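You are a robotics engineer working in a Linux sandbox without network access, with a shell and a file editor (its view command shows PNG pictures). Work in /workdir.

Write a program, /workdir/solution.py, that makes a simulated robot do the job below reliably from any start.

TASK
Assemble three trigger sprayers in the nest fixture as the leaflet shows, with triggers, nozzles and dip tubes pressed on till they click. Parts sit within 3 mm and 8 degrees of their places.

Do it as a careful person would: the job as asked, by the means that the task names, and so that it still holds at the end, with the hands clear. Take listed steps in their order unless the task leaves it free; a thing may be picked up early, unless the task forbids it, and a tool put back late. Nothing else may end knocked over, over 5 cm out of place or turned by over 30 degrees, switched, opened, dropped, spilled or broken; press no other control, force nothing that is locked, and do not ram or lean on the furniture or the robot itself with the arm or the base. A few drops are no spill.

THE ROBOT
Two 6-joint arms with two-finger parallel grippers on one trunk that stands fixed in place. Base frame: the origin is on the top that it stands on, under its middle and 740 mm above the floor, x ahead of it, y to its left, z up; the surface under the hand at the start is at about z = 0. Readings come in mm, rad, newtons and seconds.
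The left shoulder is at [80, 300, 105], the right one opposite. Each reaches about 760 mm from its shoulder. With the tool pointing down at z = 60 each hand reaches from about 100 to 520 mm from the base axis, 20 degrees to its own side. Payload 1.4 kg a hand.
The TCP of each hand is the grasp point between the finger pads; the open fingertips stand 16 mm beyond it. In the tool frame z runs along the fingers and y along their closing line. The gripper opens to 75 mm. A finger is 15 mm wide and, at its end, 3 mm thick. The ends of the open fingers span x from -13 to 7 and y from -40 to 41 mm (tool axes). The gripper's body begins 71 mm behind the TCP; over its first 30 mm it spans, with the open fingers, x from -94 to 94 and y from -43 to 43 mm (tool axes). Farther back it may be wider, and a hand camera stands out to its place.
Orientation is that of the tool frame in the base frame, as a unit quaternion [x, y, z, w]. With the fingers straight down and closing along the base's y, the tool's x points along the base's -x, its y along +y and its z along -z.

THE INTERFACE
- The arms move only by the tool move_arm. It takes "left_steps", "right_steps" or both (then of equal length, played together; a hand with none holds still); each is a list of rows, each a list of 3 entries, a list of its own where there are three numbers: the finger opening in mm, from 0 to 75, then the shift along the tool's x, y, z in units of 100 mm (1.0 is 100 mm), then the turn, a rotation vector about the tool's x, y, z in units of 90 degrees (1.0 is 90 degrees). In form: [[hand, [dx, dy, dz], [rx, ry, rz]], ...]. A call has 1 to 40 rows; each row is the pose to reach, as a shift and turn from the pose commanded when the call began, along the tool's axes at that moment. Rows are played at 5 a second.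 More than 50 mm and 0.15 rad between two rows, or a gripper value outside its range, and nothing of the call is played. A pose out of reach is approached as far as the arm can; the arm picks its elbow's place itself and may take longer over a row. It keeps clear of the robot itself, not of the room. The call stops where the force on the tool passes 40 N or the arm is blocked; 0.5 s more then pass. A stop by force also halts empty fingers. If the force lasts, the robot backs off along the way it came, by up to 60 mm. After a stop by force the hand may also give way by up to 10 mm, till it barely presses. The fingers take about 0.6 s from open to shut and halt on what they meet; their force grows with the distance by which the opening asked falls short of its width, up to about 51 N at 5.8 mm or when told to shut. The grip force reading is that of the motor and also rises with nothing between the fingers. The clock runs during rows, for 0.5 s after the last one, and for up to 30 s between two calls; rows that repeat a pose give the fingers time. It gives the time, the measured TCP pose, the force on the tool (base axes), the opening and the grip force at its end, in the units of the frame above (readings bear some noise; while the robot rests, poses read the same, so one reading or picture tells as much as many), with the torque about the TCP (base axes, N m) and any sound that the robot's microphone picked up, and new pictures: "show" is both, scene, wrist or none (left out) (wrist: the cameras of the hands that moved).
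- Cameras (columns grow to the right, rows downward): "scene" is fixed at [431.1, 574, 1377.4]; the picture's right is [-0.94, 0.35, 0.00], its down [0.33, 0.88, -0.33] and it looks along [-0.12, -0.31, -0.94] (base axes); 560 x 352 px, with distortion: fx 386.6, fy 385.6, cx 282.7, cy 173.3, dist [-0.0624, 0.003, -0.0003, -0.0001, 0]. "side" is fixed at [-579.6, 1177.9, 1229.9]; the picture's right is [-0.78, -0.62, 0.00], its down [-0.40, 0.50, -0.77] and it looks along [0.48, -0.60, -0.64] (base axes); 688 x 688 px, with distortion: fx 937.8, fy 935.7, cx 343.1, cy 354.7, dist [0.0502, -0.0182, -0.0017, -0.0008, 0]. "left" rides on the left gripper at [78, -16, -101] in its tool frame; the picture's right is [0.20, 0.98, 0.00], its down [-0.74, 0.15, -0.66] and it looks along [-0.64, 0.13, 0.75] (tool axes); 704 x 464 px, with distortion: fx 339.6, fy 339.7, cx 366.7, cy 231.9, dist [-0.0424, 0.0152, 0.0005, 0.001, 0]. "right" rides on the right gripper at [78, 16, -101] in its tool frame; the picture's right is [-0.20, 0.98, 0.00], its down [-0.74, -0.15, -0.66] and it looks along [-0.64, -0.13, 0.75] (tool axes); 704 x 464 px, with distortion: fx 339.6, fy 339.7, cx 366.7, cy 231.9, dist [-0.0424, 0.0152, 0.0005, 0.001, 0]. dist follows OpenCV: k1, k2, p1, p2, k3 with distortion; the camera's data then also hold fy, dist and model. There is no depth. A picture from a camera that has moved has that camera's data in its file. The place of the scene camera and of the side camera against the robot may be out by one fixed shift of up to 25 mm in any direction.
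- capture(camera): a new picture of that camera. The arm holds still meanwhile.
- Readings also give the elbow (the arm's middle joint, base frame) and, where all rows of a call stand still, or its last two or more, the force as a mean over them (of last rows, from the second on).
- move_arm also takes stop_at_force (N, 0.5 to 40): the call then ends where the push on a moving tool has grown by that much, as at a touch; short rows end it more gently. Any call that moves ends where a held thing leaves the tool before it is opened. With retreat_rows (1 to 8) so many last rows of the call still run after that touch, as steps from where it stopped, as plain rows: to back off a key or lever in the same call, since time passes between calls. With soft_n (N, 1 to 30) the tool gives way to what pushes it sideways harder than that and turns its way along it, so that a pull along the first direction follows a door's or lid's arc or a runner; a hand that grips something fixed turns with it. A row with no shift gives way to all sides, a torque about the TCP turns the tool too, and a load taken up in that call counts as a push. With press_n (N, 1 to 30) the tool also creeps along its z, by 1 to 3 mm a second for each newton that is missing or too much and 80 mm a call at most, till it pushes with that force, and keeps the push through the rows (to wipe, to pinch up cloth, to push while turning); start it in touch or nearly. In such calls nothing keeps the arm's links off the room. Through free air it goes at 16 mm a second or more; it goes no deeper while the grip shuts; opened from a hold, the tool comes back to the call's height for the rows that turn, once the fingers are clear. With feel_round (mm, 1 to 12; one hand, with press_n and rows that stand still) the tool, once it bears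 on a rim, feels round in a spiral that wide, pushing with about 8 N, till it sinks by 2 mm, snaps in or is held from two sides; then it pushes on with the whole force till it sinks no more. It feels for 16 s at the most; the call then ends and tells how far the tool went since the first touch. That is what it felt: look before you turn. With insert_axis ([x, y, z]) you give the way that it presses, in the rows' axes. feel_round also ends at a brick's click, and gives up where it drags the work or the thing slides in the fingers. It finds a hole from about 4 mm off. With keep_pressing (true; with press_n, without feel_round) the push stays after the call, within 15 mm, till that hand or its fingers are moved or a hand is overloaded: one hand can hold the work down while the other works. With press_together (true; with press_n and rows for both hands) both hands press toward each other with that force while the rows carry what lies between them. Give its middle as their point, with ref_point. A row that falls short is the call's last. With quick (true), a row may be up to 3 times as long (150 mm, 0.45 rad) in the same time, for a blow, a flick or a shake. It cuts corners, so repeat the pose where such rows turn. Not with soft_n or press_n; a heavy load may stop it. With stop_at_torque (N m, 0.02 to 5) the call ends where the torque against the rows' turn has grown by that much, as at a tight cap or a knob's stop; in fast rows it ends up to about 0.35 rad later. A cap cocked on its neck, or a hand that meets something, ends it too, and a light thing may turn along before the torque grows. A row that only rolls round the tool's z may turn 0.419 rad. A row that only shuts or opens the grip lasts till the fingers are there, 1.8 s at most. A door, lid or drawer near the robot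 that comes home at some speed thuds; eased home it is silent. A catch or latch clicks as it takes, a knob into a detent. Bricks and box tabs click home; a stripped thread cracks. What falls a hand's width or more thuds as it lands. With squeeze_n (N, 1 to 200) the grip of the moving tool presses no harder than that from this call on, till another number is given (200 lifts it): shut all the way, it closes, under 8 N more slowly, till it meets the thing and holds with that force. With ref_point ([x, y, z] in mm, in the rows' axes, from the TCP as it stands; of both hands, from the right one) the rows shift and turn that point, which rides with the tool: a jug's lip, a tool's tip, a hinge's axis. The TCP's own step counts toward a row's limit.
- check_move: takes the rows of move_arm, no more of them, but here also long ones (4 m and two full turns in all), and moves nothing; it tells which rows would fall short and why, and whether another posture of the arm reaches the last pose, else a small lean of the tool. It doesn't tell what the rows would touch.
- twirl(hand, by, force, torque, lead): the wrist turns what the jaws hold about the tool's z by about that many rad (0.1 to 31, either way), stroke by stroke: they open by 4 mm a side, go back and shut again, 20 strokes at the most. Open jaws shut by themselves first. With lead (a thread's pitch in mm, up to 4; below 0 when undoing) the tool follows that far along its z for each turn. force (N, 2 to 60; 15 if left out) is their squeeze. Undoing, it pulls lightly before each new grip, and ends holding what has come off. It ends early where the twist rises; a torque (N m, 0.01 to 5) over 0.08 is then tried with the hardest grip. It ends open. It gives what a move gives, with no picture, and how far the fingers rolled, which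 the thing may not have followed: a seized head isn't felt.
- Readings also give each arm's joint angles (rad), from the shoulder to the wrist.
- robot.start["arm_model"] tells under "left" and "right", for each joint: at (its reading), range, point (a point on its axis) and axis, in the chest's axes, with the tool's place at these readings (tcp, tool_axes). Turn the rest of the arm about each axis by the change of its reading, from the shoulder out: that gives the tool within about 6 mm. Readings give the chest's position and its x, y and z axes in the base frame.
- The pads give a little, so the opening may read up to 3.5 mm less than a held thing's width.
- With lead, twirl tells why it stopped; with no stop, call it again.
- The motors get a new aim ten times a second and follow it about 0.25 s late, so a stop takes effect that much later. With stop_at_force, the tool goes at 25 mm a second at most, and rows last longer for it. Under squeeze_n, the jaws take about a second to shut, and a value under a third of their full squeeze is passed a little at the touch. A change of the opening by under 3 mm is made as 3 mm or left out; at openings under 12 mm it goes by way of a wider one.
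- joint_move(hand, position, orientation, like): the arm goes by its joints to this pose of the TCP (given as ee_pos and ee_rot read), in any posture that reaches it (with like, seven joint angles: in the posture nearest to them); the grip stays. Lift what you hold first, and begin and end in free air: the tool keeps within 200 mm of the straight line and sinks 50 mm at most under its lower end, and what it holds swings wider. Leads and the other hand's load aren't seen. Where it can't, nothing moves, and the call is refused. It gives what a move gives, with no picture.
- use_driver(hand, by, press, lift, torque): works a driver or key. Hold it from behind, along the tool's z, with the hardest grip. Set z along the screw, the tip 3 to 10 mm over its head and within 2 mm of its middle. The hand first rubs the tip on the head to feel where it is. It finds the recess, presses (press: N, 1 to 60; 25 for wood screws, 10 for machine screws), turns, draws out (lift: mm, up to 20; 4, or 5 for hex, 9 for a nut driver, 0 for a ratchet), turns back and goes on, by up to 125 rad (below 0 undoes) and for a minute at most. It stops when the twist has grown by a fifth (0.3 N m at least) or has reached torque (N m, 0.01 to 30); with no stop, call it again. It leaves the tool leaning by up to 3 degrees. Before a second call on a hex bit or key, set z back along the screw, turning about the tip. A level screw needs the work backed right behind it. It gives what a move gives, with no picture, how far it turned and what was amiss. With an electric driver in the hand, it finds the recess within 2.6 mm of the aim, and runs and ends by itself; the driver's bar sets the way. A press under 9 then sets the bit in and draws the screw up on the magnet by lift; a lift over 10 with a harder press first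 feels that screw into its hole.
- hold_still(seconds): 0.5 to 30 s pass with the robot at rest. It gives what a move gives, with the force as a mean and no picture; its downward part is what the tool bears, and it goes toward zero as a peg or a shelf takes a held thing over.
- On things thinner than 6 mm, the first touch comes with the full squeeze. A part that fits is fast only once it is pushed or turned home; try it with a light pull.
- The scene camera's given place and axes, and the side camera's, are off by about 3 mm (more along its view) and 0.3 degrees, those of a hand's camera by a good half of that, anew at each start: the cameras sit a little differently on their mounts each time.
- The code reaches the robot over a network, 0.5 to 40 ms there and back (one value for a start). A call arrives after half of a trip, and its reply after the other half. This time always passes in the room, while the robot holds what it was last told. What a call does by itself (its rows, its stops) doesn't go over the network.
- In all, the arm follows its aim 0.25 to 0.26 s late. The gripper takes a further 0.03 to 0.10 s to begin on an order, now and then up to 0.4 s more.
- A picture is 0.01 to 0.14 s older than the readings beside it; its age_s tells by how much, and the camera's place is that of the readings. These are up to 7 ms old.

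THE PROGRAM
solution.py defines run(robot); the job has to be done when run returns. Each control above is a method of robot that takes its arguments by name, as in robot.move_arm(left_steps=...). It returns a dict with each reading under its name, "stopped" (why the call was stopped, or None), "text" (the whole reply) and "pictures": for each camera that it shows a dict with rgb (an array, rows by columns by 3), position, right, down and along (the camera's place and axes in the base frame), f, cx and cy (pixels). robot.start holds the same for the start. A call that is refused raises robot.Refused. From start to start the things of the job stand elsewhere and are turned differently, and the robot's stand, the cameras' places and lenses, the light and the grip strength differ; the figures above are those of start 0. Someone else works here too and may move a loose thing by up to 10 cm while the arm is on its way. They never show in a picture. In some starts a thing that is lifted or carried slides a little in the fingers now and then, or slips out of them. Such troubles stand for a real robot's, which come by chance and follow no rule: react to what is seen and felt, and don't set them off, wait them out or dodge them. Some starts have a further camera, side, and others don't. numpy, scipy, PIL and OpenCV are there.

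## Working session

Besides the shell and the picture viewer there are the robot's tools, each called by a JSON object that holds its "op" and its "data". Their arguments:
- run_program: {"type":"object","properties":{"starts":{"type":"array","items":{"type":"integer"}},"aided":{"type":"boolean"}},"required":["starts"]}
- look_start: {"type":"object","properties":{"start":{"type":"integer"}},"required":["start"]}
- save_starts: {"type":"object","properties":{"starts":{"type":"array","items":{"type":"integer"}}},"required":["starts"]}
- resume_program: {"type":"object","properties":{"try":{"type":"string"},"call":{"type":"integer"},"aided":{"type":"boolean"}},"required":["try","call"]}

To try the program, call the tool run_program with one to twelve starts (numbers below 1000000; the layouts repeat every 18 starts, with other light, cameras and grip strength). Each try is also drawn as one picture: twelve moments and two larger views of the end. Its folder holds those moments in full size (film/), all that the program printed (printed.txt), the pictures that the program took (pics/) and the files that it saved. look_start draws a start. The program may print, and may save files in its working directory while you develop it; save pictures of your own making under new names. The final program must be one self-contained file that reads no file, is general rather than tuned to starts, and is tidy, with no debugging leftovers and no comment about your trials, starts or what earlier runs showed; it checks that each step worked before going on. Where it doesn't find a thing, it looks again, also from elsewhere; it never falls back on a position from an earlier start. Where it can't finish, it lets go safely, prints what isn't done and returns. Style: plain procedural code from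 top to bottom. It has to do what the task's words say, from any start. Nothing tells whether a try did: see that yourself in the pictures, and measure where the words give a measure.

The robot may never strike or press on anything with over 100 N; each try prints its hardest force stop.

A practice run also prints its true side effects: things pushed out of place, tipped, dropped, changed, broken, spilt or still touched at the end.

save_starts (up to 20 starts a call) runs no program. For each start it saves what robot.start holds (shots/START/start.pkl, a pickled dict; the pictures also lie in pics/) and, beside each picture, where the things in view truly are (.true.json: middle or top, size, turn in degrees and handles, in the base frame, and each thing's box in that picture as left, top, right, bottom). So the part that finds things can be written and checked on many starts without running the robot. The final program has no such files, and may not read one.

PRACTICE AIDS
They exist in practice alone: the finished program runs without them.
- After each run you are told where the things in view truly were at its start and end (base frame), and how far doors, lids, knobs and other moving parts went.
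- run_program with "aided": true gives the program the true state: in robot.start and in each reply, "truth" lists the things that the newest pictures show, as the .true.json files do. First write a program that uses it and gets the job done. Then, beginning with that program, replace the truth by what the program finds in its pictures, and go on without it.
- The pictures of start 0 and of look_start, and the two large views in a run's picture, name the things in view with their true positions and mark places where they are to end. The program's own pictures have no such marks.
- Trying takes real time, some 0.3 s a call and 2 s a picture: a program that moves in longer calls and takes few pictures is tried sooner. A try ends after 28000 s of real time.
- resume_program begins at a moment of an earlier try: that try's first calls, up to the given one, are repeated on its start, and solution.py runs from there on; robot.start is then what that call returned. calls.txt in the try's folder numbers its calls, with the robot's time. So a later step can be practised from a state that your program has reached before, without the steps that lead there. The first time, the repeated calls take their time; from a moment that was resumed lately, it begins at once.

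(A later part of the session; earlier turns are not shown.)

```bash
cd /workdir && cat src/f_find.py src/g_parts.py src/h_survey.py
```

```text
# ---------------------------------------------------------------- finding the furniture

def table_grid(step, z=0.0):
    x, y = np.mgrid[-90:700:step, -520:820:step]
    return np.stack([x, y, np.full(x.shape, z)], -1).astype(float)


def view_weight(view, points):
    """How well a view shows points: 1 from near and above, 0 out of sight."""
    toward = view.pose[:3, 3] - points
    far = length(toward)
    return (value_at(view.clear, pixels(view, points)) * toward[..., Z] / far
            * 200 / np.maximum(far, 130))


def best_views(views, points, count):
    weights = np.array([view_weight(view, points).mean() for view in views])
    return [views[k] for k in np.argsort(-weights)[:count] if weights[k] > 0.05]


def table_top(views):
    """A map of the table's extent: the hull of the places where its blue shows."""
    grid = table_grid(5)
    bare = np.any([value_at(view.clear & (view.colours["solid"] < 40), pixels(view, grid))
                   & (view_weight(view, grid) > 0.1) for view in views], 0).astype(np.uint8)
    bare = cv2.morphologyEx(bare, cv2.MORPH_OPEN, np.ones((5, 5), np.uint8))
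    rows, columns = cells_of(grid[bare > 0])
    outline = cv2.convexHull(np.column_stack([columns, rows]).astype(np.int32))
    return cv2.erode(cv2.fillConvexPoly(np.zeros(MAP_SIZE, np.uint8), outline, 1), None,
                     iterations=8) > 0


def footprint_scores(ground, kind, yaw, step):
    """How well the thing's footprint, with bare table round it, matches the map at each place."""
    low, high = SHAPES[kind].corners.min(0), SHAPES[kind].corners.max(0)
    grid = np.mgrid[-240:241:step, -240:241:step, 0:1].T[0].swapaxes(0, 1)
    x, y, _ = np.moveaxis(apply(turn(Z, -yaw), grid), 2, 0)
    back = 30 if kind == "leaflet" else high[X]
    along, across = (x > low[X]) & (x < back), np.abs(y) < high[Y]
    zones = [(along & across, 1), (across & (np.abs(x - low[X] + 7) < 7), -0.4),
             (along & (np.abs(np.abs(y) - high[Y] - 7) < 7), -0.5),
             (along & across & ((x < low[X] + 14) | (np.abs(y) > high[Y] - 14)), 1)]
    return cv2.filter2D(ground, -1, sum(zone * share / zone.sum() for zone, share in zones),
                        borderType=cv2.BORDER_CONSTANT)


def find_furniture(views, known, kind):
    """Look for a tray, the fixture or the leaflet; None if the pictures don't show it."""
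    grid = table_grid(4, 3.0)
    bare, filled = np.zeros((2, *grid.shape[:2]))
    for view in views:
        spots = pixels(view, grid)
        weight = view_weight(view, grid) ** 3 * ~value_at(silhouette(view, known, 3), spots)
        solid = value_at(view.colours["light" if kind == "leaflet" else "solid"], spots) / 255
        bare, filled = bare + 2 * weight * (1 - solid), filled + weight * solid
    ground = (filled - bare) / (filled + bare + 1e-3)
    yaws = np.arange(-39, 40, 3) * DEG
    scores = np.array([footprint_scores(ground, kind, yaw, 4) for yaw in yaws])
    for _ in range(3):
        k, i, j = np.unravel_index(scores.argmax(), scores.shape)
        scores[:, length(grid - grid[i, j]) < 30] = -9
        thing = new_thing(kind, shift(*grid[i, j, :2]) @ turn(Z, yaws[k]))
        thing.firm = np.diag(np.array([20, 20, 0.02, 1e-4, 1e-4, 0.1]) ** -2.0)
        near = best_views(views, apply(thing.pose, thing.shape.points[::9]), 4)
        shares = []
        for view in near:
            loose = new_thing(kind, thing.pose, 5, 0.02)
            adjust([view], [loose], (16, 9, 5, 3, 2), known, steady=True)
            shares.append(edge_share([view], loose, known)[0])
        if near and max(shares) > 0.5:
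            return thing
    return None


# ---------------------------------------------------------------- finding the parts

def resting(kind, *turns):
    """Poses of a part on the floor with its middle over the origin, from (pitch, roll) pairs."""
    form = SHAPES[kind]
    poses = np.array([turn(Y, pitch * DEG) @ turn(X, roll * DEG) for pitch, roll in turns])
    poses = poses @ shift(*-form.middle)
    return shift(z=-apply(poses, form.corners)[..., Z].min(1)) @ poses


RESTS = {"body": resting("body", (0, 0), (-27.3, 0), (2.2, 90), (2.2, -90), (90, 0), (-90, 0)),
         "tube": resting("tube", (0, 0), (-2.6, 0)),
         "trigger": resting("trigger", (-33.5, 0), (0, 90), (0, -90), (15.5, 180), (0, 0), (90, 0)),
         "nozzle": resting("nozzle", (0, 0), (90, 0), (0, 180)),
         "piston": resting("piston", (0, 0), (90, 0), (0, 180))}
LEANS = {kind: resting(kind, *[(pitch, roll) for pitch in range(-75, 76, 15) for roll in rolls])
         for kind, rolls in (("body", range(0, 360, 45)), ("trigger", range(0, 360, 30)),
                             ("nozzle", (0, 45, 135, 180)), ("piston", (0, 180)), ("tube", (0,)))}


def own_colour(kind):
    return "violet" if kind in VIOLET else "light"


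def evidence(view, kind, known):
    """For each pixel: above 0 where it speaks for a new part of this kind, below where against."""
    known = [thing for thing in known if in_sight(view, thing)]
    colour = view.colours[own_colour(kind)] / np.float32(255)
    if kind in VIOLET:
        alike = [thing for thing in known if thing.kind in (*VIOLET, "leaflet")]
    else:
        alike = [thing for thing in known if thing.kind not in (*VIOLET, *TRAYS)]
        plain = np.maximum(view.colours["solid"] / np.float32(255) - view.colours["violet"] / 128, 0)
        colour = np.maximum(colour, 0.8 * plain * ~silhouette(view, known, 2))
    signs = 2 * colour - 1
    return np.where(silhouette(view, alike, 2), np.minimum(signs, 0.1), signs).astype(np.float32)


def unhidden(view, points, known):
    shown = np.ones(len(points), bool)
    for thing in known:
        if in_sight(view, thing):
            shown &= ~hidden(thing, view.pose[:3, 3], points, 0)
    return shown


def clearest_views(views, place, known, count):
    """The views that show a place best, and from different sides."""
    points = place + 10 * BALL * [1, 1, 0.4]
    weights = np.array([view_weight(view, points).mean() for view in views])
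    for k in np.flatnonzero(weights):
        weights[k] = (view_weight(views[k], points) * unhidden(views[k], points, known)).mean()
    sides = unit(np.array([view.pose[:3, 3] for view in views]) - place)
    chosen = []
    while len(chosen) < count and weights.max() > 0.08:
        k = weights.argmax()
        chosen.append(views[k])
        weights = weights * np.minimum(1, 0.6 + length(sides - sides[k])) * (np.arange(len(views)) != k)
    return chosen


def likely_places(job, views, signs, kind, fresh):
    """Places where the pictures agree on something of the part's colour, best first."""
    points = table_grid(3)
    height, size = {"body": (22, 7), "tube": (13, 2), "piston": (9, 1)}.get(kind, (8, 2))
    points[..., Z] = job.floor[cells_of(points)]
    possible = (job.table[cells_of(points)] & (points[..., Z] < 56)).ravel()
    points[..., Z] += np.where((points[..., Z] < 2) & (kind == "tube"), 5, height)
    flat = points.reshape(-1, 3)
    marks = [value_at(signs[id(view.rgb)] * view.clear, pixels(view, flat)) for view in views]
    some = np.flatnonzero((np.max(marks[-fresh:], 0) > 0.3) & possible)
    total, weight = np.zeros((2, len(flat)))
    for view, mark in zip(views, marks):
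        share = view_weight(view, flat[some]) ** 2
        share[share > 0] *= unhidden(view, flat[some][share > 0], job.furniture + job.parts)
        total[some] += share * (mark[some] + 0.3)
        weight[some] += share
    votes = cv2.GaussianBlur((total / (weight + 0.08)).clip(0).reshape(points.shape[:2]), (0, 0),
                             size / 2)
    places = []
    while votes.max() > 0.3 and len(places) < 12:
        places.append(flat[votes.argmax()])
        votes[length((points - places[-1])[..., :2]) < 12 + 3 * size] = 0
    return places


def edge_layers(view, signs, low, high):
    """Part of a picture as edge strengths in eight directions, and its colour's evidence."""
    size = tuple((high - low).tolist())

    def cut(image):
        return cv2.warpAffine(image, np.array([[1.0, 0, -low[0]], [0, 1, -low[1]]]), size)

    gx, gy = cut(view.gx).astype(np.float32), cut(view.gy).astype(np.float32)
    rises = [length(gx * np.cos(a) + gy * np.sin(a)) for a in np.arange(8) * np.pi / 8]
    layers = []
    for k in range(8):
        power = np.maximum(rises[k] - 1.5 * rises[k - 4] - view.grain, 0)
        layers.append(power / (power + 8 * view.grain))
    return np.array([cv2.GaussianBlur(cv2.dilate(layer, None), (0, 0), 1)
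                     for layer in [*layers, cut(signs)]]), cut


def guesses(job, views, signs, kind, place, rests):
    """For each turn and rest, the pose near a place that best matches the pictures; best first."""
    form = SHAPES[kind]
    yaws = turn(Z, np.arange(0, 360, 4 if kind == "tube" else 10) * DEG)
    poses = (yaws[:, None] @ rests).reshape(-1, 4, 4)
    poses = shift(*place[:2], job.floor[cells_of(place)]) @ poses
    x, y, step = {"body": (22, 22, 2.2), "tube": (54, 3.6, 1.8),
                  "trigger": (18, 18, 1.8)}.get(kind, (9.6, 9.6, 1.2))
    moves = apply(yaws.repeat(len(rests), 0),
                  np.mgrid[-x:x + 1:step, -y:y + 1:step, 0:1].reshape(3, -1).T)
    lower = cv2.erode(job.floor, None, iterations=5)
    level, upper = (heights[cells_of(place + moves)].astype(float)
                    for heights in (lower, cv2.dilate(lower, None, iterations=7)))
    if np.any(upper > level + 1):
        moves, level = np.hstack([moves, moves]), np.hstack([level, upper])
    moves[..., Z] = level - job.floor[cells_of(place)] + 8 * (level == 6) * (kind == "tube")
    order = np.random.default_rng(0).permutation(len(form.points))
    scores = np.zeros(moves.shape[:2])
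    for view in views:
        toward = unit((inv(poses) @ view.pose)[:, :3, 3] - form.middle)
        a, b = toward @ form.n1[order].T, toward @ form.n2[order].T
        shows = (a * b < 0) | (form.sharp[order] & (np.minimum(a, b) > 0.12))
        index = order[np.argsort(~shows, 1, kind="stable")[:, :70]]
        spots = pixels(view, apply(poses, form.points[index]))
        ahead = pixels(view, apply(poses, (form.points + form.along)[index])) - spots
        layer = np.rint(np.arctan2(ahead[..., 0], -ahead[..., 1]) * 8 / np.pi).astype(int) % 8
        middles = apply(poses, [form.middle])
        slides = np.rint(pixels(view, middles + moves) - pixels(view, middles)).astype(int)
        spots = np.rint(spots).astype(int)
        low = spots.min((0, 1)) + slides.min((0, 1))
        high = spots.max((0, 1)) + slides.max((0, 1)) + 1
        layers, cut = edge_layers(view, signs[id(view.rgb)], low, high)
        around = place + 0.5 * form.radius * BALL * [1, 1, 0]
        front = [t for t in job.furniture + job.parts if t.kind in (*RESTS, "body tray", "fixture")
                 and hidden(t, view.pose[:3, 3], around, 0).any()]
        clear = cut((view.clear & ~silhouette(view, front)).astype(np.uint8))
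        layers = np.where(clear, layers[:8] + 0.25 * layers[8], 0.25).astype(np.float32)
        stride = [1, high[0] - low[0]]
        cells = (layer * clear.size + (spots - low) @ stride).astype(np.int32)
        weight = 0.2 + view_weight(view, place + 10 * BALL).mean()
        for k in range(len(poses)):
            scores[k] += weight * layers.take(cells[k, :, None] + slides[k] @ stride).mean(0)
    best = moves[np.arange(len(poses)), scores.argmax(1)]
    return (shift(*best.T) @ poses)[np.argsort(-scores.max(1))]


def difference(kind, A, B):
    """The angle between two poses of a part, as far as its symmetry lets it show."""
    if kind == "nozzle":
        return np.min([angle_between(A, B @ turn(Z, k * np.pi / 2)) for k in range(4)], 0)
    if kind in ("piston", "tube"):
        axis = Z if kind == "piston" else X
        return np.arccos(np.clip((A[..., :3, axis] * B[..., :3, axis]).sum(-1), -1, 1))
    return angle_between(A, B)


def belief(views, part, known, signs=None):
    """How well the pictures bear a part out.

    That is the share of its edges that show, less the shares of wrong colour within it,
    of its own colour round it, and of edges within it that it doesn't have.
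    """
    others = [thing for thing in known if thing is not part]
    tally, whole, seen = np.zeros(4), np.full(4, 1e-6), False
    for found in all_edges(views, [part], others, 1.5):
        view, nearest = found.view, np.abs(found.offsets).min(1)
        seen |= value_at(view.clear, pixels(view, apply(part.pose, part.shape.points)))
        inside = silhouette(view, [part]).astype(np.uint8)
        wider = cv2.dilate(inside, None, iterations=2)
        rim = (cv2.dilate(inside, None, iterations=5) > wider) & view.clear
        rows, columns = np.nonzero(wider)
        far = length((inv(view.pose) @ part.pose @ shift(*part.shape.middle))[:3, 3])
        points = apply(view.pose, rays(view, np.column_stack([columns, rows])) * far)
        shown = unhidden(view, points, others) & view.clear[rows, columns]
        spots = rows[shown], columns[shown]
        core = cv2.erode(inside, None)[spots] > 0
        lacking = view.colours["violet" if part.kind in VIOLET else "solid"][spots] < 100
        lacking |= (view.colours["violet"][spots] > 128) & (part.kind not in VIOLET)
        lacking &= (view.colours["light"][spots] < 128) | (part.kind != "nozzle")
        drawn = np.zeros_like(inside)
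        drawn[tuple(np.rint(found.spots[nearest < 2]).astype(int).T[::-1])] = 1
        stray = core & (cv2.dilate(drawn, None, iterations=2)[spots] == 0) & (part.kind != "tube")
        energy = length(view.gx[spots]) ** 2 + length(view.gy[spots]) ** 2
        own = signs[id(view.rgb)] if signs else evidence(view, part.kind, others)
        tally += (found.span @ (nearest < 0.9), lacking[core].sum(), (own[rim] > 0.3).sum(),
                  energy[stray].sum())
        whole += found.span.sum(), core.sum(), rim.sum(), energy.sum()
    return tally / (whole + [4, 0, 0, 0]) @ [min(1, np.mean(seen) / 0.6), -1, -1, -1]


def fit_part(views, kind, pose, known, level, signs=None):
    """Refine a guess, either freely or keeping its height and tilt, and judge the result."""
    part = new_thing(kind, pose, 4, 0.15)
    if level:
        part.firm = np.diag(np.array([6, 6, 0.3, 0.003, 0.003, 0.2]) ** -2.0)
    loose = [Record(**{**vars(view), "home": view.pose, "firm": view.firm / 6}) for view in views]
    adjust(loose, [part], (6 if kind in VIOLET else 3.5, 3.5, 2.5, 2), known)
    part.level, part.belief = level, belief(loose, part, known, signs) + 0.05 * level
    return part


def possible(job, part):
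    """Whether the part lies on something, and not in it."""
    points = apply(part.pose, part.shape.points)
    above = points[:, Z] - job.floor[cells_of(points)]
    depths = np.max([np.full(len(points), -9.0)] + [
        depth_in(planes, apply(inv(other.pose), points)) for other in job.parts if other is not part
        for planes in other.shape.planes], 0)
    return (min(above.min(), -depths.max()) < 2.5 and np.percentile(above, 6) > -2.5
            and np.mean(depths > -0.5) < 0.2)


def identify(job, views, signs, kind, place):
    """The part of this kind that best explains the pictures at a place, with its belief."""
    known = job.furniture + job.parts
    best = Record(belief=0.0)
    for rests in (RESTS[kind], LEANS[kind]):
        poses = guesses(job, views, signs, kind, place, rests)
        for _ in range(4):
            for level in (True, False) if rests is RESTS[kind] and kind != "tube" else (False,):
                part = fit_part(views, kind, poses[0], known, level, signs)
                if part.belief > best.belief and possible(job, part):
                    best = part
            if best.belief > 0.75 and best.pose[Z, Z] > 0.8:
                return best
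            alike = length(poses[:, Z, :3] - poses[0, Z, :3]) < 0.1
            poses = poses[(difference(kind, poses, poses[0]) > 25 * DEG)
                          & ~(alike & (kind == "nozzle") & (abs(poses[0, Z, Z]) > 0.9))]
        if not 0.12 < best.belief < 0.6:
            break
    return best


def missing(job, kind):
    return 3 - sum(part.kind == kind for part in job.parts)


def find_racked_tubes(job, views):
    for rack in [thing for thing in job.furniture if thing.kind == "rack"]:
        for y in (-48, 0, 48):
            known, hub = job.furniture + job.parts, apply(rack.pose, [(50, y, 20)])[0]
            near = clearest_views(views, hub, known, 3)
            tube = fit_part(near, "tube", rack.pose @ shift(63.3, y, 20), known, True)
            note("racked", 0, 0, (inv(rack.pose) @ tube.pose)[X, 3], tube.belief)
            if tube.belief > 0.4 and missing(job, "tube") and possible(job, tube):
                job.parts.append(tube)


def find_parts(job, views, kind, fresh=0):
    """Add the unknown parts of a kind that show in the views, or in the last fresh ones."""
    tried, doubtful = [], []
    if kind == "tube" and missing(job, kind):
        find_racked_tubes(job, views)
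    while missing(job, kind):
        known = job.furniture + job.parts
        signs = {id(view.rgb): evidence(view, kind, known) for view in views}
        for place in likely_places(job, views, signs, kind, fresh):
            near = clearest_views(views, place, known, 3)
            if near and all(length(place - other) > 8 for other in tried):
                tried.append(place)
                doubtful.append(identify(job, near, signs, kind, place))
                doubtful[-1].belief -= 0.08 * (len(near) == 1)
                note("candidate", kind, place, len(near), doubtful[-1].belief)
                if doubtful[-1].belief > 0.55:
                    break
        doubtful = sorted((part for part in doubtful if part.belief > 0.36 and possible(job, part)),
                          key=lambda part: part.belief)
        if not doubtful:
            return
        job.parts.append(doubtful.pop())


# ---------------------------------------------------------------- looking round

SWEEP = ([(swing, 260, 135, 0, 0, 75) for swing in (50, 20, -10, -35, -60)]
         + [(swing, 270, 150, 8, roll, opening) for swing, roll, opening in
            ((-55, -50, 45), (-30, 50, 45), (-15, -70, 15), (10, 70, 15), (35, -50, 30))])
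OUTLOOKS = [(swing, out, up, lean, roll) for swing in range(-90, 131, 20)
            for out, up, lean in ((150, 130, -20), (190, 135, -25), (200, 160, 0), (280, 110, -12),
                                  (330, 135, 3), (400, 115, 5), (470, 125, 18), (520, 120, 28))
            for roll in (-100, -50, 0, 50, 100)]
FURNITURE = ("leaflet", "parts tray", "fixture", "rack", "body tray")


def look(job, arm):
    return new_view(arm, job.robot.capture(camera=arm.name)["pictures"][arm.name])


def search_area(job, place, size):
    """Points over the table, each with a wish to see it that fades with its distance from place."""
    points = table_grid(20).reshape(-1, 3)
    points[:, Z] = job.floor[cells_of(points)] + 8.0
    shoulder = np.hypot(points[:, X] - 60, np.abs(points[:, Y]) - 300)
    points = points[(points[:, Z] < 64) & (shoulder < 680) & (shoulder > 70)]
    return Record(points=points, wish=1 / (1 + (length(points - place) / size) ** 4))


def mark_seen(job, area, view):
    weight = view_weight(view, area.points) * unhidden(view, area.points, job.furniture + job.parts)
    area.wish *= 1 - np.clip(1.6 * weight, 0, 0.85)


def look_further(job, area):
    """Take the picture that shows most of what is still to be seen."""
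    maps = np.maximum(obstacles(job), 80)
    options = []
    for arm in job.arms:
        q = np.array([posture(arm, *outlook) for outlook in OUTLOOKS])
        q = q[leeway(q - arm.error[:6]) > 0.08]
        for goal in q[headroom(maps, arm, q, 75)[:, -1] > 5]:
            view = Record(**{**vars(arm.sample), "pose": hand_at(arm, goal) @ arm.mount})
            shown = np.clip(1.6 * view_weight(view, area.points), 0, 0.85)
            way = np.abs(goal - arm.q) @ LEVERS + 600 * arm.parked
            options.append((shown @ area.wish / (3000 + way), arm, goal, shown))
    _, arm, goal, shown = max(options, key=lambda option: option[0])
    area.wish *= 1 - 0.4 * shown
    travel(job, arm, goal, 75)
    view = look(job, arm)
    mark_seen(job, area, view)
    return view


def take_stock(job, views, fresh):
    """Find what isn't known yet, and calibrate the arms on all that is."""
    count = len(job.furniture)
    for kind in FURNITURE:
        if all(thing.kind != kind for thing in job.furniture):
            job.furniture += filter(None, [find_furniture(views, job.furniture, kind)])
    fixed = [thing for thing in job.furniture if thing.kind in FURNITURE[1:]]
    scopes = (14, 9, 6, 3.5, 2.5, 2) if len(job.furniture) > count else (6, 3.5, 2)
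    adjust(views, fixed + job.parts, scopes, job.furniture, job.arms)
    if len(job.furniture) > count:
        leaflet = [thing for thing in job.furniture if thing.kind == "leaflet"]
        adjust(views, leaflet, (14, 8, 5), job.furniture, steady=True)
    job.floor, job.table = height_map(job.furniture), table_top(views)
    for kind in RESTS:
        find_parts(job, views, kind, fresh)
    adjust(views, fixed + job.parts, (3.5, 2.5, 2), job.furniture, job.arms)
    job.floor = height_map(job.furniture)


def survey(job):
    """Sweep both cameras over the table, then look further until everything is found."""
    for arm in job.arms:
        follow(job, arm, [posture(arm, 0, 260, 150, 5), posture(arm, *PARKED)], rest=0)
        arm.parked = True
    views = []
    for arm in job.arms:
        own = []
        for *outlook, opening in SWEEP:
            travel(job, arm, posture(arm, *outlook), opening)
            own.append(look(job, arm))
        fit_mount(arm, own[::2])
        rough_calibration(arm, own)
        arm.sample = own[0]
        views += own
    take_stock(job, views, len(views))
    area = search_area(job, (250, 150, 0), 520)
    for view in views:
        mark_seen(job, area, view)
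    for _ in range(6):
        note("stock", [t.kind for t in job.furniture], [missing(job, kind) for kind in RESTS])
        if len(job.furniture) > len(FURNITURE) and not any(missing(job, kind) for kind in RESTS):
            break
        views += [look_further(job, area) for _ in range(4)]
        take_stock(job, views, 4)


def search(job, kind, place, views=()):
    """Look for the missing parts of a kind, near the given place first."""
    views, area = list(views), search_area(job, place, 130)
    for view in views:
        mark_seen(job, area, view)
    for _ in range(20):
        if views:
            find_parts(job, views, kind, 1)
        if not missing(job, kind):
            return
        views.append(look_further(job, area))
```

```bash
cd /workdir && cat src/i_plan.py src/j_act.py src/k_run.py dev/wrap.py dev/build.sh dev/joints.py
```

```text
# ---------------------------------------------------------------- planning

def grip_family(centre, width, angles, depth, toll=0.0, axes=np.eye(4)):
    """Grips that close along the axes' y and lean by the angles about it, either way round.

    The fingertips reach depth beyond the centre.
    """
    poses = shift(*centre) @ axes @ turn(Y, np.pi - np.array(angles) * DEG) @ shift(z=depth - TIP)
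    return [(pose @ turn(Z, flip), width, toll) for pose in poses for flip in (0, np.pi)]


def grip_table(*families):
    poses, widths, tolls = map(np.array, zip(*sum(families, [])))
    return Record(poses=poses, widths=widths, tolls=tolls)


ROUND = np.arange(-175, 180, 10)
ACROSS = ROUND[np.abs(np.sin(ROUND * DEG)) > 0.5]
ACROSS_DEPTH = (3.7 - 6 * np.abs(np.cos(ACROSS * DEG))) / np.abs(np.sin(ACROSS * DEG))
GRIPS = {
    "body": grip_table(
        grip_family((-4, 0, 27), 27, ROUND, 5), grip_family((3, 0, 28), 27, ROUND, 4, 1),
        grip_family((-10.5, 0, 27), 63, ROUND, 4, 3, turn(Z, np.pi / 2))),
    "piston": grip_table(
        grip_family((0, 0, 17.5), 9.6, range(-30, 51, 10), 2.5),
        grip_family((0, 0, 10), 9.6, ACROSS, ACROSS_DEPTH, 3)),
    "trigger": grip_table(
        grip_family((0, 0, 6.5), 16.7, ROUND - 2, 3.5),
        grip_family((0, 0, 8), 16.7, ROUND - 2, 2, 2),
        grip_family((0, 0, 6.1), 12.3, ROUND, 3, 3, turn(X, np.pi / 2))),
    "nozzle": grip_table(
        grip_family((0, 0, 8), 17, ROUND, 4.5), grip_family((0, 0, 8), 17, ROUND, 2.3, 1)),
    "tube": grip_table(
        grip_family((-14.6, 0, 0), 11.8, (38, 42, 46), 0.6),
        grip_family((-14.1, 0, 0), 11.8, range(-30, 31, 10), 2, 3))}
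SYMMETRY = {"piston": turn(Z, np.arange(24) * 15 * DEG), "nozzle": turn(Z, np.arange(4) * 90 * DEG)}

SEATS = {       # a part's pose on the body, the way in, and from how far off it is guided
    "body": Record(pose=np.eye(4), way=(0, 0, -1), entry=19),
    "piston": Record(pose=shift(BORE, 0, 37), way=(0, 0, -1), entry=12.2),
    "trigger": Record(pose=shift(POST, 0, 46.9), way=(0, 0, -1), entry=23.4),
    "nozzle": Record(pose=shift(POST, 0, 59.3), way=(0, 0, -1), entry=11),
    "tube": Record(pose=shift(-33.3, 0, COLLAR), way=(1, 0, 0), entry=8.7)}
PLAY = 10                       # how much wider than a part the fingers open
TRANSFER = 12.0                 # the cost of setting a part down and taking it anew


def seated(job, kind, nest):
    return next((part for part in job.parts if part.kind == kind and part.nest == nest), None)


def seat_pose(job, kind, nest):
    if kind == "body":
        return job.fixture.pose @ shift(4.6, (nest - 1) * NEST_PITCH, PLATE)
    return seated(job, "body", nest).pose @ SEATS[kind].pose


def way_out(tools):
    """Up, as far as that is along the faces of the fingers."""
    closing = tools[..., :3, Y]
    return unit([0, 0, 1] - closing * closing[..., Z:])


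def moved(T, by):
    return shift(*np.moveaxis(by, -1, 0)) @ T


def hand_costs(maps, arm, tools, openings, clearances):
    """How awkward each hand pose is; infinite where it can't be had or be left by a clearance."""
    q = reach(arm, tools)
    slack = np.min([leeway(reach(arm, moved(tools, by)) - arm.error[:6])
                    for by in [np.zeros(3), *clearances]], 0)
    costs = np.full(len(tools), np.inf)
    usable = np.flatnonzero((slack > 0.04) & (np.abs(tools[:, Z, Y]) < 0.7))
    for some in np.array_split(usable, len(usable) // 400 + 1) if len(usable) else ():
        room = np.min([headroom(maps, arm, q[some], np.minimum(opening[some], 75))
                       for opening in openings], 0)
        lean = np.hypot(np.pi - q[some, 1:4].sum(1) - 12 * DEG, q[some, 4] - np.pi / 2)
        costs[some] = (np.where(room[:, 0] < 0.6, np.inf, (room[:, 1:] < 0.6) @ [4, 1.5, 0.5])
                       + 20 * np.maximum(0.2 - slack[some], 0) + (lean / (25 * DEG)) ** 2
                       + (q[some, 5] / 2) ** 2 + np.maximum(-arm.side * tools[some, Y, 3] - 120, 0) / 30)
    return costs


def pick_costs(maps, arm, kind, poses, exact=False):
    """The cost of each grip on a part at each of the poses."""
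    grips = GRIPS[kind]
    tools = poses[:, None] @ grips.poses
    costs = np.full(tools.shape[:2], np.inf)
    down = tools[..., Z, Z] < -0.55
    widths = np.broadcast_to(grips.widths, down.shape)[down]
    costs[down] = hand_costs(maps, arm, tools[down], [widths + PLAY, widths][:1 + exact],
                             [30 * way_out(tools[down])])
    return costs + grips.tolls


def seat_costs(job, maps, arm, kind, nests, grips):
    """The poses in which a part may sit, and the cost of each grip at each of them."""
    poses = np.array([seat_pose(job, kind, nest) @ SYMMETRY.get(kind, [np.eye(4)]) for nest in nests])
    out = -job.fixture.pose[:3, :3] @ SEATS[kind].way
    tools = (moved(poses, out * (3 if kind == "tube" else 0.5))[:, :, None] @ grips.poses)
    widths = np.broadcast_to(grips.widths, tools.shape[:3]).ravel()
    costs = hand_costs(maps, arm, tools.reshape(-1, 4, 4), [widths + PLAY, widths],
                       [out * (SEATS[kind].entry + 12), np.array([0, 0, 25])])
    return poses, costs.reshape(tools.shape[:3]) + np.where(grips.tolls < 3, 0, np.inf)


def free_spots(job, maps, kind):
    """Places on the table with room round them for setting a part down."""
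    free = (job.table & (maps[0] == 0)).astype(np.uint8)
    points = table_grid(10).reshape(-1, 3)
    room = cv2.distanceTransform(free, cv2.DIST_L2, 5)[cells_of(points)]
    room -= SHAPES[kind].radius
    scores = np.where(room > 15, np.minimum(room, 70) - 0.15 * length(points - [210, 0, 0]), -999)
    spots = []
    while len(spots) < 10 and scores.max() > -999:
        spots.append(points[scores.argmax()])
        scores[length(points - spots[-1]) < 90] = -999
    return np.reshape(spots, (-1, 3))


def tilt_tolls(held, planned):
    """The cost of letting go of a part held by one grip where another was planned."""
    tips = [apply(T, [(0, 0, TIP - 3)])[..., 0, :] for T in (held, planned)]
    return 3 * (angle_between(held, planned) / (10 * DEG)) ** 3 + (length(tips[0] - tips[1]) / 3) ** 2


def plan_moves(job, part, nests):
    """The cheapest way to get a part to a nest, by way of the table if need be.

    It gives the arm and grip to take it with and, unless it then goes straight to its
    seat, the pose of the hand for setting it down.
    """
    kind, grips, maps = part.kind, GRIPS[part.kind], obstacles(job, part)
    alike = SYMMETRY.get(kind, np.eye(4)[None])
    take = np.array([pick_costs(maps, arm, kind, part.pose @ alike, True) for arm in job.arms])
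    for arm, tool in job.failures:
        tried = length(gap(part.pose @ alike[:, None] @ grips.poses, tool) / spread(15, 0.3))
        take[int(arm is job.arms[1])] += 6 * np.exp(-tried ** 2)
    direct = np.array([seat_costs(job, maps, arm, kind, nests, grips)[1].min((0, 1))
                       for arm in job.arms])
    onward, places, costs = direct, np.zeros((0, 4, 4)), np.zeros((2, 0, len(grips.poses)))
    for rests in (RESTS[kind][:1], RESTS[kind][1:]):
        if (take + onward[:, None]).min() < 2 * TRANSFER + 4 * TRANSFER * (len(places) > 0):
            break
        yaws = turn(Z, np.arange(0, 360, 22.5) * DEG)
        more = (shift(*free_spots(job, maps, kind).T)[:, None, None] @ (
            rests[:, None] @ yaws if kind == "piston" and not len(places) else yaws @ rests[:, None]))
        more = more.reshape(-1, 4, 4)
        places = np.vstack([places, more])
        costs = np.hstack([costs, [pick_costs(maps, arm, kind, more) for arm in job.arms]])
        tilts = tilt_tolls(grips.poses[:, None], grips.poses)
        for _ in range(4):
            left = (costs + onward[:, None]).min((0, 2))
            if kind in SYMMETRY:
                same = left.reshape(-1, 16, 1) if kind == "piston" else left.reshape(-1, 4, 4)
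                upright = np.abs(places[::16, Z, Z]) > 0.9
                same[upright] = same[upright].min(1, keepdims=True)
            put = costs + left[:, None] + TRANSFER
            onward = np.minimum(direct, (put.min(1)[:, None] + tilts).min(2))
    total = take + onward[:, None]
    side, k, g = np.unravel_index(total.argmin(), total.shape)
    plan = Record(part=part, cost=total.min(), arm=job.arms[side], alike=alike[k],
                  grip=grips.poses[g], width=grips.widths[g], put=None)
    if onward[side, g] < direct[side, g]:
        place, h = np.unravel_index((put[side] + tilts[g]).argmin(), put[side].shape)
        plan.put = Record(part=places[place], tool=places[place] @ grips.poses[h])
    return plan


# ---------------------------------------------------------------- close looks

def firmness(frame, sigmas):
    """A firmness from the spreads of a pose along and about the axes of a frame."""
    R = np.kron(np.eye(2), frame[:3, :3])
    return R @ np.diag(np.array(sigmas, float) ** -2) @ R.T


def refine(job, view, thing, firm, trials, enough, others=()):
    """The thing as fitted to one view from each trial pose in turn, till one fits well enough."""
    rigid = Record(**{**vars(view), "firm": view.firm * 1e4})
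    others = [t for t in [*job.furniture, *job.parts, *others] if t is not thing]
    best = None
    for pose in trials:
        trial = Record(**{**vars(thing), "pose": pose, "home": pose, "firm": firm})
        adjust([rigid], [trial], (7, 5, 3.5, 2.5, 2), others, steady=True)
        share, count = edge_share([view], trial, others)
        trial.share = share * count / (count + 3)
        best = trial if best is None or trial.share > best.share + 0.03 else best
        if best.share > enough:
            break
    note("refine", thing.kind, best.share, count, gap(best.pose, thing.pose) / spread(1, DEG))
    job.debug.append((view, best, others))
    return best


def around(pose, frame, steps):
    """The pose, and the pose nudged both ways by each step along the frame's axes."""
    steps = np.array([np.zeros(6), *(sign * np.array(step) for step in steps for sign in (1, -1))])
    return nudge(pose, steps @ np.kron(np.eye(2), frame[:3, :3]).T)


def confirm(job, view, part):
    """Bring a loose part's pose up to date. If it is no longer there, forget it and search."""
    loose = (3, 3, 0.4, 0.004, 0.004, 0.15) if part.level else (1.5, 1.5, 0.8, 0.05, 0.05, 0.1)
    part.by_colour = part.kind in VIOLET or part.pose[Z, 3] < 5
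    fitted = refine(job, view, part, firmness(np.eye(4), loose),
                    around(part.pose, np.eye(4), 2.5 * np.eye(6)[:2]), 0.6)
    fitted.belief = belief([view], fitted, job.furniture + [p for p in job.parts if p is not part])
    note("belief", fitted.belief)
    if fitted.belief > 0.33:
        part.pose = fitted.pose
        return True
    job.parts = [other for other in job.parts if other is not part]
    search(job, part.kind, part.pose[:3, 3], [view])
    return False


def look_at_fixture(job, arm):
    """Take a picture, and true the arm's model up by where the fixture shows in it."""
    view, load = look(job, arm), arm.load
    if load:
        tool = view.pose @ inv(arm.mount)
        load.pose, load.by_colour = tool @ load.held, False
        slides = [(3, 0, 0, 0, 0, 0), (0, 0, 3, 0, 0, 0), (0, 0, 0, 0, 0.2, 0), (0, 0, 7, 0, 0, 0)]
        fitted = refine(job, view, load, firmness(tool, (0.7, 0.3, 0.7, 0.02, 0.08, 0.02)),
                        around(tool @ load.taken, tool, slides), 0.55)
        if fitted.share > 0.35:
            load.pose, load.held = fitted.pose, inv(tool) @ fitted.pose
        note("held", gap(load.held, load.taken) / spread(1, DEG))
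    job.fixture.by_colour = False
    fitted = refine(job, view, job.fixture, firmness(np.eye(4), spread(1.5, 0.005)),
                    around(job.fixture.pose, np.eye(4), 2.5 * np.eye(6)[:3]), 0.55,
                    [load] if load else [])
    if fitted.share > 0.3:
        error = job.fixture.pose @ inv(fitted.pose)
        arm.base, view.pose = error @ arm.base, error @ view.pose
        if load:
            load.pose = error @ load.pose
    return view


def check_body(job, arm, view, body, slack):
    """Bring the pose of a body in its nest up to date, with what sits on it."""
    body.by_colour = False
    fitted = refine(job, view, body, firmness(np.eye(4), slack),
                    around(body.pose, np.eye(4), 2 * np.eye(6)[:2]), 0.55,
                    [arm.load] if arm.load else [])
    if fitted.share > 0.3:
        change = fitted.pose @ inv(body.pose)
        for part in job.parts:
            if part.nest == body.nest:
                part.pose = change @ part.pose
    note("body", gap(body.pose, seat_pose(job, "body", body.nest)) / spread(1, DEG))
    return fitted.share > 0.3


def viewpoint(job, arm, tool, place, rise):
    """Joint angles near a hand pose, but higher up, from which the camera sees a place."""
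    outward = unit((tool[:3, 3] - [60, 300 * arm.side, 0]) * [1, 1, 0])
    steps = np.array([(pull, less, lean) for pull in (0, 25, 50, 90) for less in (-25, 0, 15, 30)
                      for lean in (-10, 0, 10, 20, 35)])
    pull, less, lean = steps.T[..., None]
    poses = nudge(tool, np.hstack([(rise - less) * unit([0, 0, 1] - tool[:3, Z]) - pull * outward,
                                   lean * DEG * np.cross(outward, [0, 0, 1])]))
    q = reach(arm, poses)
    usable = leeway(q - arm.error[:6]) > 0.04
    spots = project(arm.sample, apply(inv(poses @ arm.mount), [place])[:, 0]) / arm.sample.size
    costs = np.abs(steps) @ [0.4, 1, 1.5] + 2000 * length(spots - spots.clip(0.13, (0.87, 0.68)))
    room = headroom(obstacles(job), arm, q[usable], 75)[:, 2]
    return q[usable][np.argmin(costs[usable] + 30 * np.maximum(8 - room, 0))]


# ---------------------------------------------------------------- handling

def holding(arm):
    return arm.load.width - 4.5 < arm.width < arm.load.width + 2.5


def let_go(job, arm, opening):
    """Open the fingers and leave the load where it is."""
    part, arm.load = arm.load, None
    part.pose = hand_now(arm) @ part.held
    job.parts.append(part)
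    set_fingers(job, arm, opening)


def back_off(job, arm, far):
    now = hand_now(arm)
    for share in (1, 0.7, 0.4):
        if glide(job, arm, moved(now, share * far * way_out(now)), rest=0):
            return


def pick(job, plan):
    """Take the part as planned. False if it has to be planned anew."""
    arm, part, tip = plan.arm, plan.part, (0, 0, TIP - 3)
    set_error(arm, arm.error)
    planned = part.pose @ plan.alike @ plan.grip
    middle = apply(planned, [tip])[0]
    travel(job, arm, viewpoint(job, arm, planned, middle, 75), 75)
    if not confirm(job, look(job, arm), part):
        return False
    tool = part.pose @ plan.alike @ plan.grip
    if length(gap(tool, planned) / spread(4, 6 * DEG)) > 1:
        return False
    job.failures.append((arm, tool))
    above = reach(arm, moved(tool, 28 * way_out(tool)))
    if leeway(above) < -0.1 or not travel(job, arm, above, min(plan.width + PLAY, 75)):
        return False
    if glide(job, arm, moved(tool, 1.5 * way_out(tool))):
        view = look(job, arm)
        loose = (2, 2, 0.4, 0.004, 0.004, 0.05) if part.level else (1, 1, 0.8, 0.03, 0.03, 0.05)
        fitted = refine(job, view, part, firmness(np.eye(4), loose), [part.pose], 0)
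        if fitted.share > 0.35:
            part.pose = fitted.pose
            settle(job, arm, part.pose @ plan.alike @ plan.grip, tip, 0.6)
            meant = inv(plan.grip)
            off = gap(inv(hand_now(arm)) @ part.pose @ plan.alike, meant)
            set_fingers(job, arm, 0, 4)
            note("grip", off / spread(1, DEG), arm.width, plan.width)
            part.held = part.taken = nudge(meant, off * [1, 0, 1, 0, 1, 0])
            arm.load, part.width = part, plan.width
            if holding(arm):
                job.parts = [other for other in job.parts if other is not part]
                job.failures.pop()
                back_off(job, arm, 28)
                return True
            arm.load = None
            set_fingers(job, arm, plan.width + PLAY)
    back_off(job, arm, 28)
    return False


def set_down(job, arm, put):
    part = arm.load
    lowest = apply(put.tool @ part.held, part.shape.corners)[:, Z].min()
    tool = shift(z=max(0.5 - lowest, -0.5)) @ put.tool
    if travel(job, arm, reach(arm, shift(z=25) @ put.tool)) and holding(arm):
        glide(job, arm, tool, 10)
    let_go(job, arm, part.width + PLAY)
    part.pose, part.level = moved(put.part, gap(part.pose, put.part)[:3] * [1, 1, 0]), True
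    back_off(job, arm, 28)


def press(job, arm, way, force):
    """Push with the fingertips, bending each soft joint ahead by just what the force needs."""
    start, q = joints_for(arm, arm.aim), true_joints(arm)
    J = jacobian(arm, q, apply(tool_at(arm, q), [(0, 0, TIP - 3)])[0])
    ahead = J[:3].T @ way / STIFFNESS + np.linalg.solve(J, [0, 0, 0.16 * way[Z], 0, 0, 0])
    for f in force:
        before = hand_now(arm)
        play(job, arm, np.linspace(joints_for(arm, arm.aim), start + f * ahead, 5)[[1, 2, 3, 4, 4, 4]])
        note("press", f, arm.force, gap(hand_now(arm), before) / spread(1, DEG), job.clicks, arm.width)
    play(job, arm, np.linspace(joints_for(arm, arm.aim), start, 5)[[1, 2, 3, 4, 4, 4]])


def insert(job, arm, nests):
    part = arm.load
    kind, seat = part.kind, SEATS[part.kind]
    poses, costs = seat_costs(job, obstacles(job), arm, kind, nests,
                              grip_table([(part.grip, part.width, 0)]))
    i, j, _ = np.unravel_index(costs.argmin(), costs.shape)
    nest, alike = nests[i], SYMMETRY.get(kind, [np.eye(4)])[j]
    way = job.fixture.pose[:3, :3] @ seat.way

    def aim(short):
        return moved(seat_pose(job, kind, nest) @ alike @ inv(part.held), -short * way)

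    def offset():
        return gap(hand_now(arm) @ part.held, seat_pose(job, kind, nest) @ alike) / spread(1, DEG)

    travel(job, arm, reach(arm, aim(seat.entry + 12)))
    for short in (seat.entry + 4, None):
        view = look_at_fixture(job, arm)
        if kind != "body":
            check_body(job, arm, view, seated(job, "body", nest), (1, 1, 0.2, 0.01, 0.01, 0.02))
        note("offset", offset())
        if short:
            glide(job, arm, aim(short), 6)
            settle(job, arm, aim(short), part.held[:3, 3], 0.8)
    settle(job, arm, aim(seat.entry + 3), part.held[:3, 3])
    note("offset", offset(), arm.force)
    start = hand_now(arm)
    rest = -offset()[:3] @ way
    for depth in np.linspace(0, rest, int(rest / 5) + 2)[1:]:
        glide(job, arm, moved(start, depth * way), 4)
        note("in", depth - rest, offset(), arm.force)
        if arm.force @ way < -9:
            break
    if kind != "body":
        press(job, arm, way, (6,) if kind == "piston" else (8, 14, 20, 26))
        note("pressed", offset(), arm.force)
        look_at_fixture(job, arm)
    let_go(job, arm, part.width + PLAY)
    part.nest = nest
    back_off(job, arm, 25)
    set_fingers(job, arm, 60)
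    view = look_at_fixture(job, arm)
    body = seated(job, "body", nest)
    check_body(job, arm, view, body, (1.5, 1.5, 1, 0.05, 0.05, 0.05))
    if kind != "body":
        part.pose = refine(job, view, part, firmness(np.eye(4), [*(0.3 + 4 * np.abs(way)), 0.03, 0.03, 0.03]),
                           around(seat_pose(job, kind, nest) @ alike, np.eye(4), [(*3 * way, 0, 0, 0)]), 0.9).pose
        note("result", (inv(body.pose) @ part.pose)[:3, 3])


# ---------------------------------------------------------------- the job

def assemble(job, kind):
    for _ in range(20):
        note("checkpoint", job)
        nests = [nest for nest in range(3) if not seated(job, kind, nest)]
        loose = [part for part in job.parts if part.kind == kind and part.nest is None]
        if not nests or not loose:
            return
        plan = min((plan_moves(job, part, nests) for part in loose), key=lambda plan: plan.cost)
        note("PLAN", kind, plan.part.pose[:3, 3], plan.arm.name, plan.cost, bool(plan.put))
        if np.isinf(plan.cost):
            return
        if pick(job, plan):
            plan.part.grip = plan.grip
            if plan.put:
                set_down(job, plan.arm, plan.put)
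            else:
                insert(job, plan.arm, nests)


def run(robot):
    job = Record(robot=robot, clicks=0, failures=[], parts=[], debug=[],
                 furniture=[new_thing("stand", np.eye(4))],
                 arms=[new_arm("left", 1, robot.start), new_arm("right", -1, robot.start)])
    job.floor = height_map(job.furniture)
    survey(job)
    job.fixture = next(thing for thing in job.furniture if thing.kind == "fixture")
    for kind in SEATS:
        assemble(job, kind)

# ---- development wrapper
import pickle as _pickle, time as _time, traceback as _tb, zlib as _zlib, base64 as _b64
_LOG=[]; _NOTES=[]; _CK={}; _N0=[0]; _IMS=[]; _RESUME=None
def _plain(r,drop=()): return {k:v for k,v in vars(r).items() if k not in drop}
def note(*a):
    if a[0]=='checkpoint':
        j=a[1]; _CK[len(_LOG)+_N0[0]]=_zlib.compress(_pickle.dumps(dict(arms=[{**_plain(x,('sample',)),'sample':_plain(x.sample,('arm','rgb','gx','gy','colours'))} for x in j.arms],
            furniture=[_plain(t,('shape',)) for t in j.furniture],parts=[_plain(t,('shape',)) for t in j.parts],table=j.table))); a=a[:1]
    _NOTES.append('%d %s'%(len(_LOG)+_N0[0],' '.join(np.array2string(x,precision=1,suppress_small=True,max_line_width=300) if isinstance(x,np.ndarray) else '%.2f'%x if isinstance(x,float) else str(x) for x in a)))
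class _Debug:
    def append(s,a):
        v,t,o=a; u=pixels(v,apply(t.pose,t.shape.points[visible_edges(v,t,o+own_fingers(v))])); _IMS.append((len(_LOG)+_N0[0],t.kind,u.astype(np.float32),v.pose,t.pose))
class _Proxy:
    def __init__(s,r): s._r=r; s.start=r.start; s.Refused=r.Refused
    def __getattr__(s,n):
        def f(**k):
            r=getattr(s._r,n)(**k); _LOG.append((n,k,{**r,'pictures':{c:{x:y for x,y in p.items() if x!='rgb'} for c,p in (r.get('pictures') or {}).items()}}))
            odd=[l for l in r['text'].split('\n') if not l.startswith(('left_','right_','chest','t:','taken','left joints','right joints'))]
            if r.get('stopped') or odd: note('REPLY',r.get('stopped'),odd)
            return r
        return f
_run=run; _survey=survey
def survey(job):
    job.debug=_Debug()
    if not _RESUME: return _survey(job)
    c=_pickle.loads(_zlib.decompress(_b64.b64decode(_RESUME[1]))); _N0[0]=_RESUME[0]
    job.arms=[Record(**{**a,'sample':Record(**a['sample'])}) for a in c['arms']]; job.table=c['table']
    job.furniture,job.parts=([Record(**{**vars(new_thing(t['kind'],t['pose'])),**t}) for t in c[k]] for k in('furniture','parts')); job.floor=height_map(job.furniture)
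def run(robot):
    t=_time.process_time()
    if _RESUME: globals()['new_arm']=lambda *a:None
    try: _run(_Proxy(robot))
    except Exception: _NOTES.append(_tb.format_exc()); print(_tb.format_exc()[-600:])
    _pickle.dump((_N0[0],_LOG,_CK,_IMS),open('log.pkl','wb')); open('notes.txt','w').write('\n'.join(_NOTES)+'\n')
    print('calls',len(_LOG),'pics',sum(bool(r.get('pictures')) for n,k,r in _LOG),'cpu',round(_time.process_time()-t))
#!/bin/sh
cd /workdir; cat src/*.py "$@" dev/wrap.py > solution.py
"""reconstruct commanded and read joints from a log"""
exec(open('dev/off.py').read())
def joint_log(run):
    n0,L,_,_=pickle.load(open(run+'/log.pkl','rb')); out=[]
    arms={n:Record(name=n,side=s,aim=None) for n,s in(('left',1),('right',-1))}
    st=pickle.load(open('shots/%s/start.pkl'%run.split('start')[-1],'rb'))
    for a in arms.values(): take_readings(a,st); a.aim=tool_at(a,a.q)
    for i,(n,k,r) in enumerate(L):
        if n!='move_arm': continue
        a=arms['left' if 'left_steps' in k else 'right']; w,d,t=k[a.name+'_steps'][-1]
        a.aim=a.aim@nudge(np.eye(4),[*np.array(d)*100,*np.array(t)*np.pi/2]); take_readings(a,r)
        out.append((i+1,a.name,joints_for(a,a.aim),a.q,a.force,len(k[a.name+'_steps']),r['t']))
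    return out
if __name__=='__main__':
    J=joint_log(sys.argv[1]); lo,hi=eval(sys.argv[2]); np.set_printoptions(precision=1,floatmode='fixed',formatter={'float':'{:6.1f}'.format})
    for p,c in zip(J,J[1:]):
        if lo<=c[0]<=hi: print(c[0],c[5],'dcmd',np.clip((c[2]-p[2])[:4]*1e3,-999,999),'dq',np.clip((c[3]-p[3])*1e3,-999,999),'lag',(c[2]-c[3])*1e3)
```

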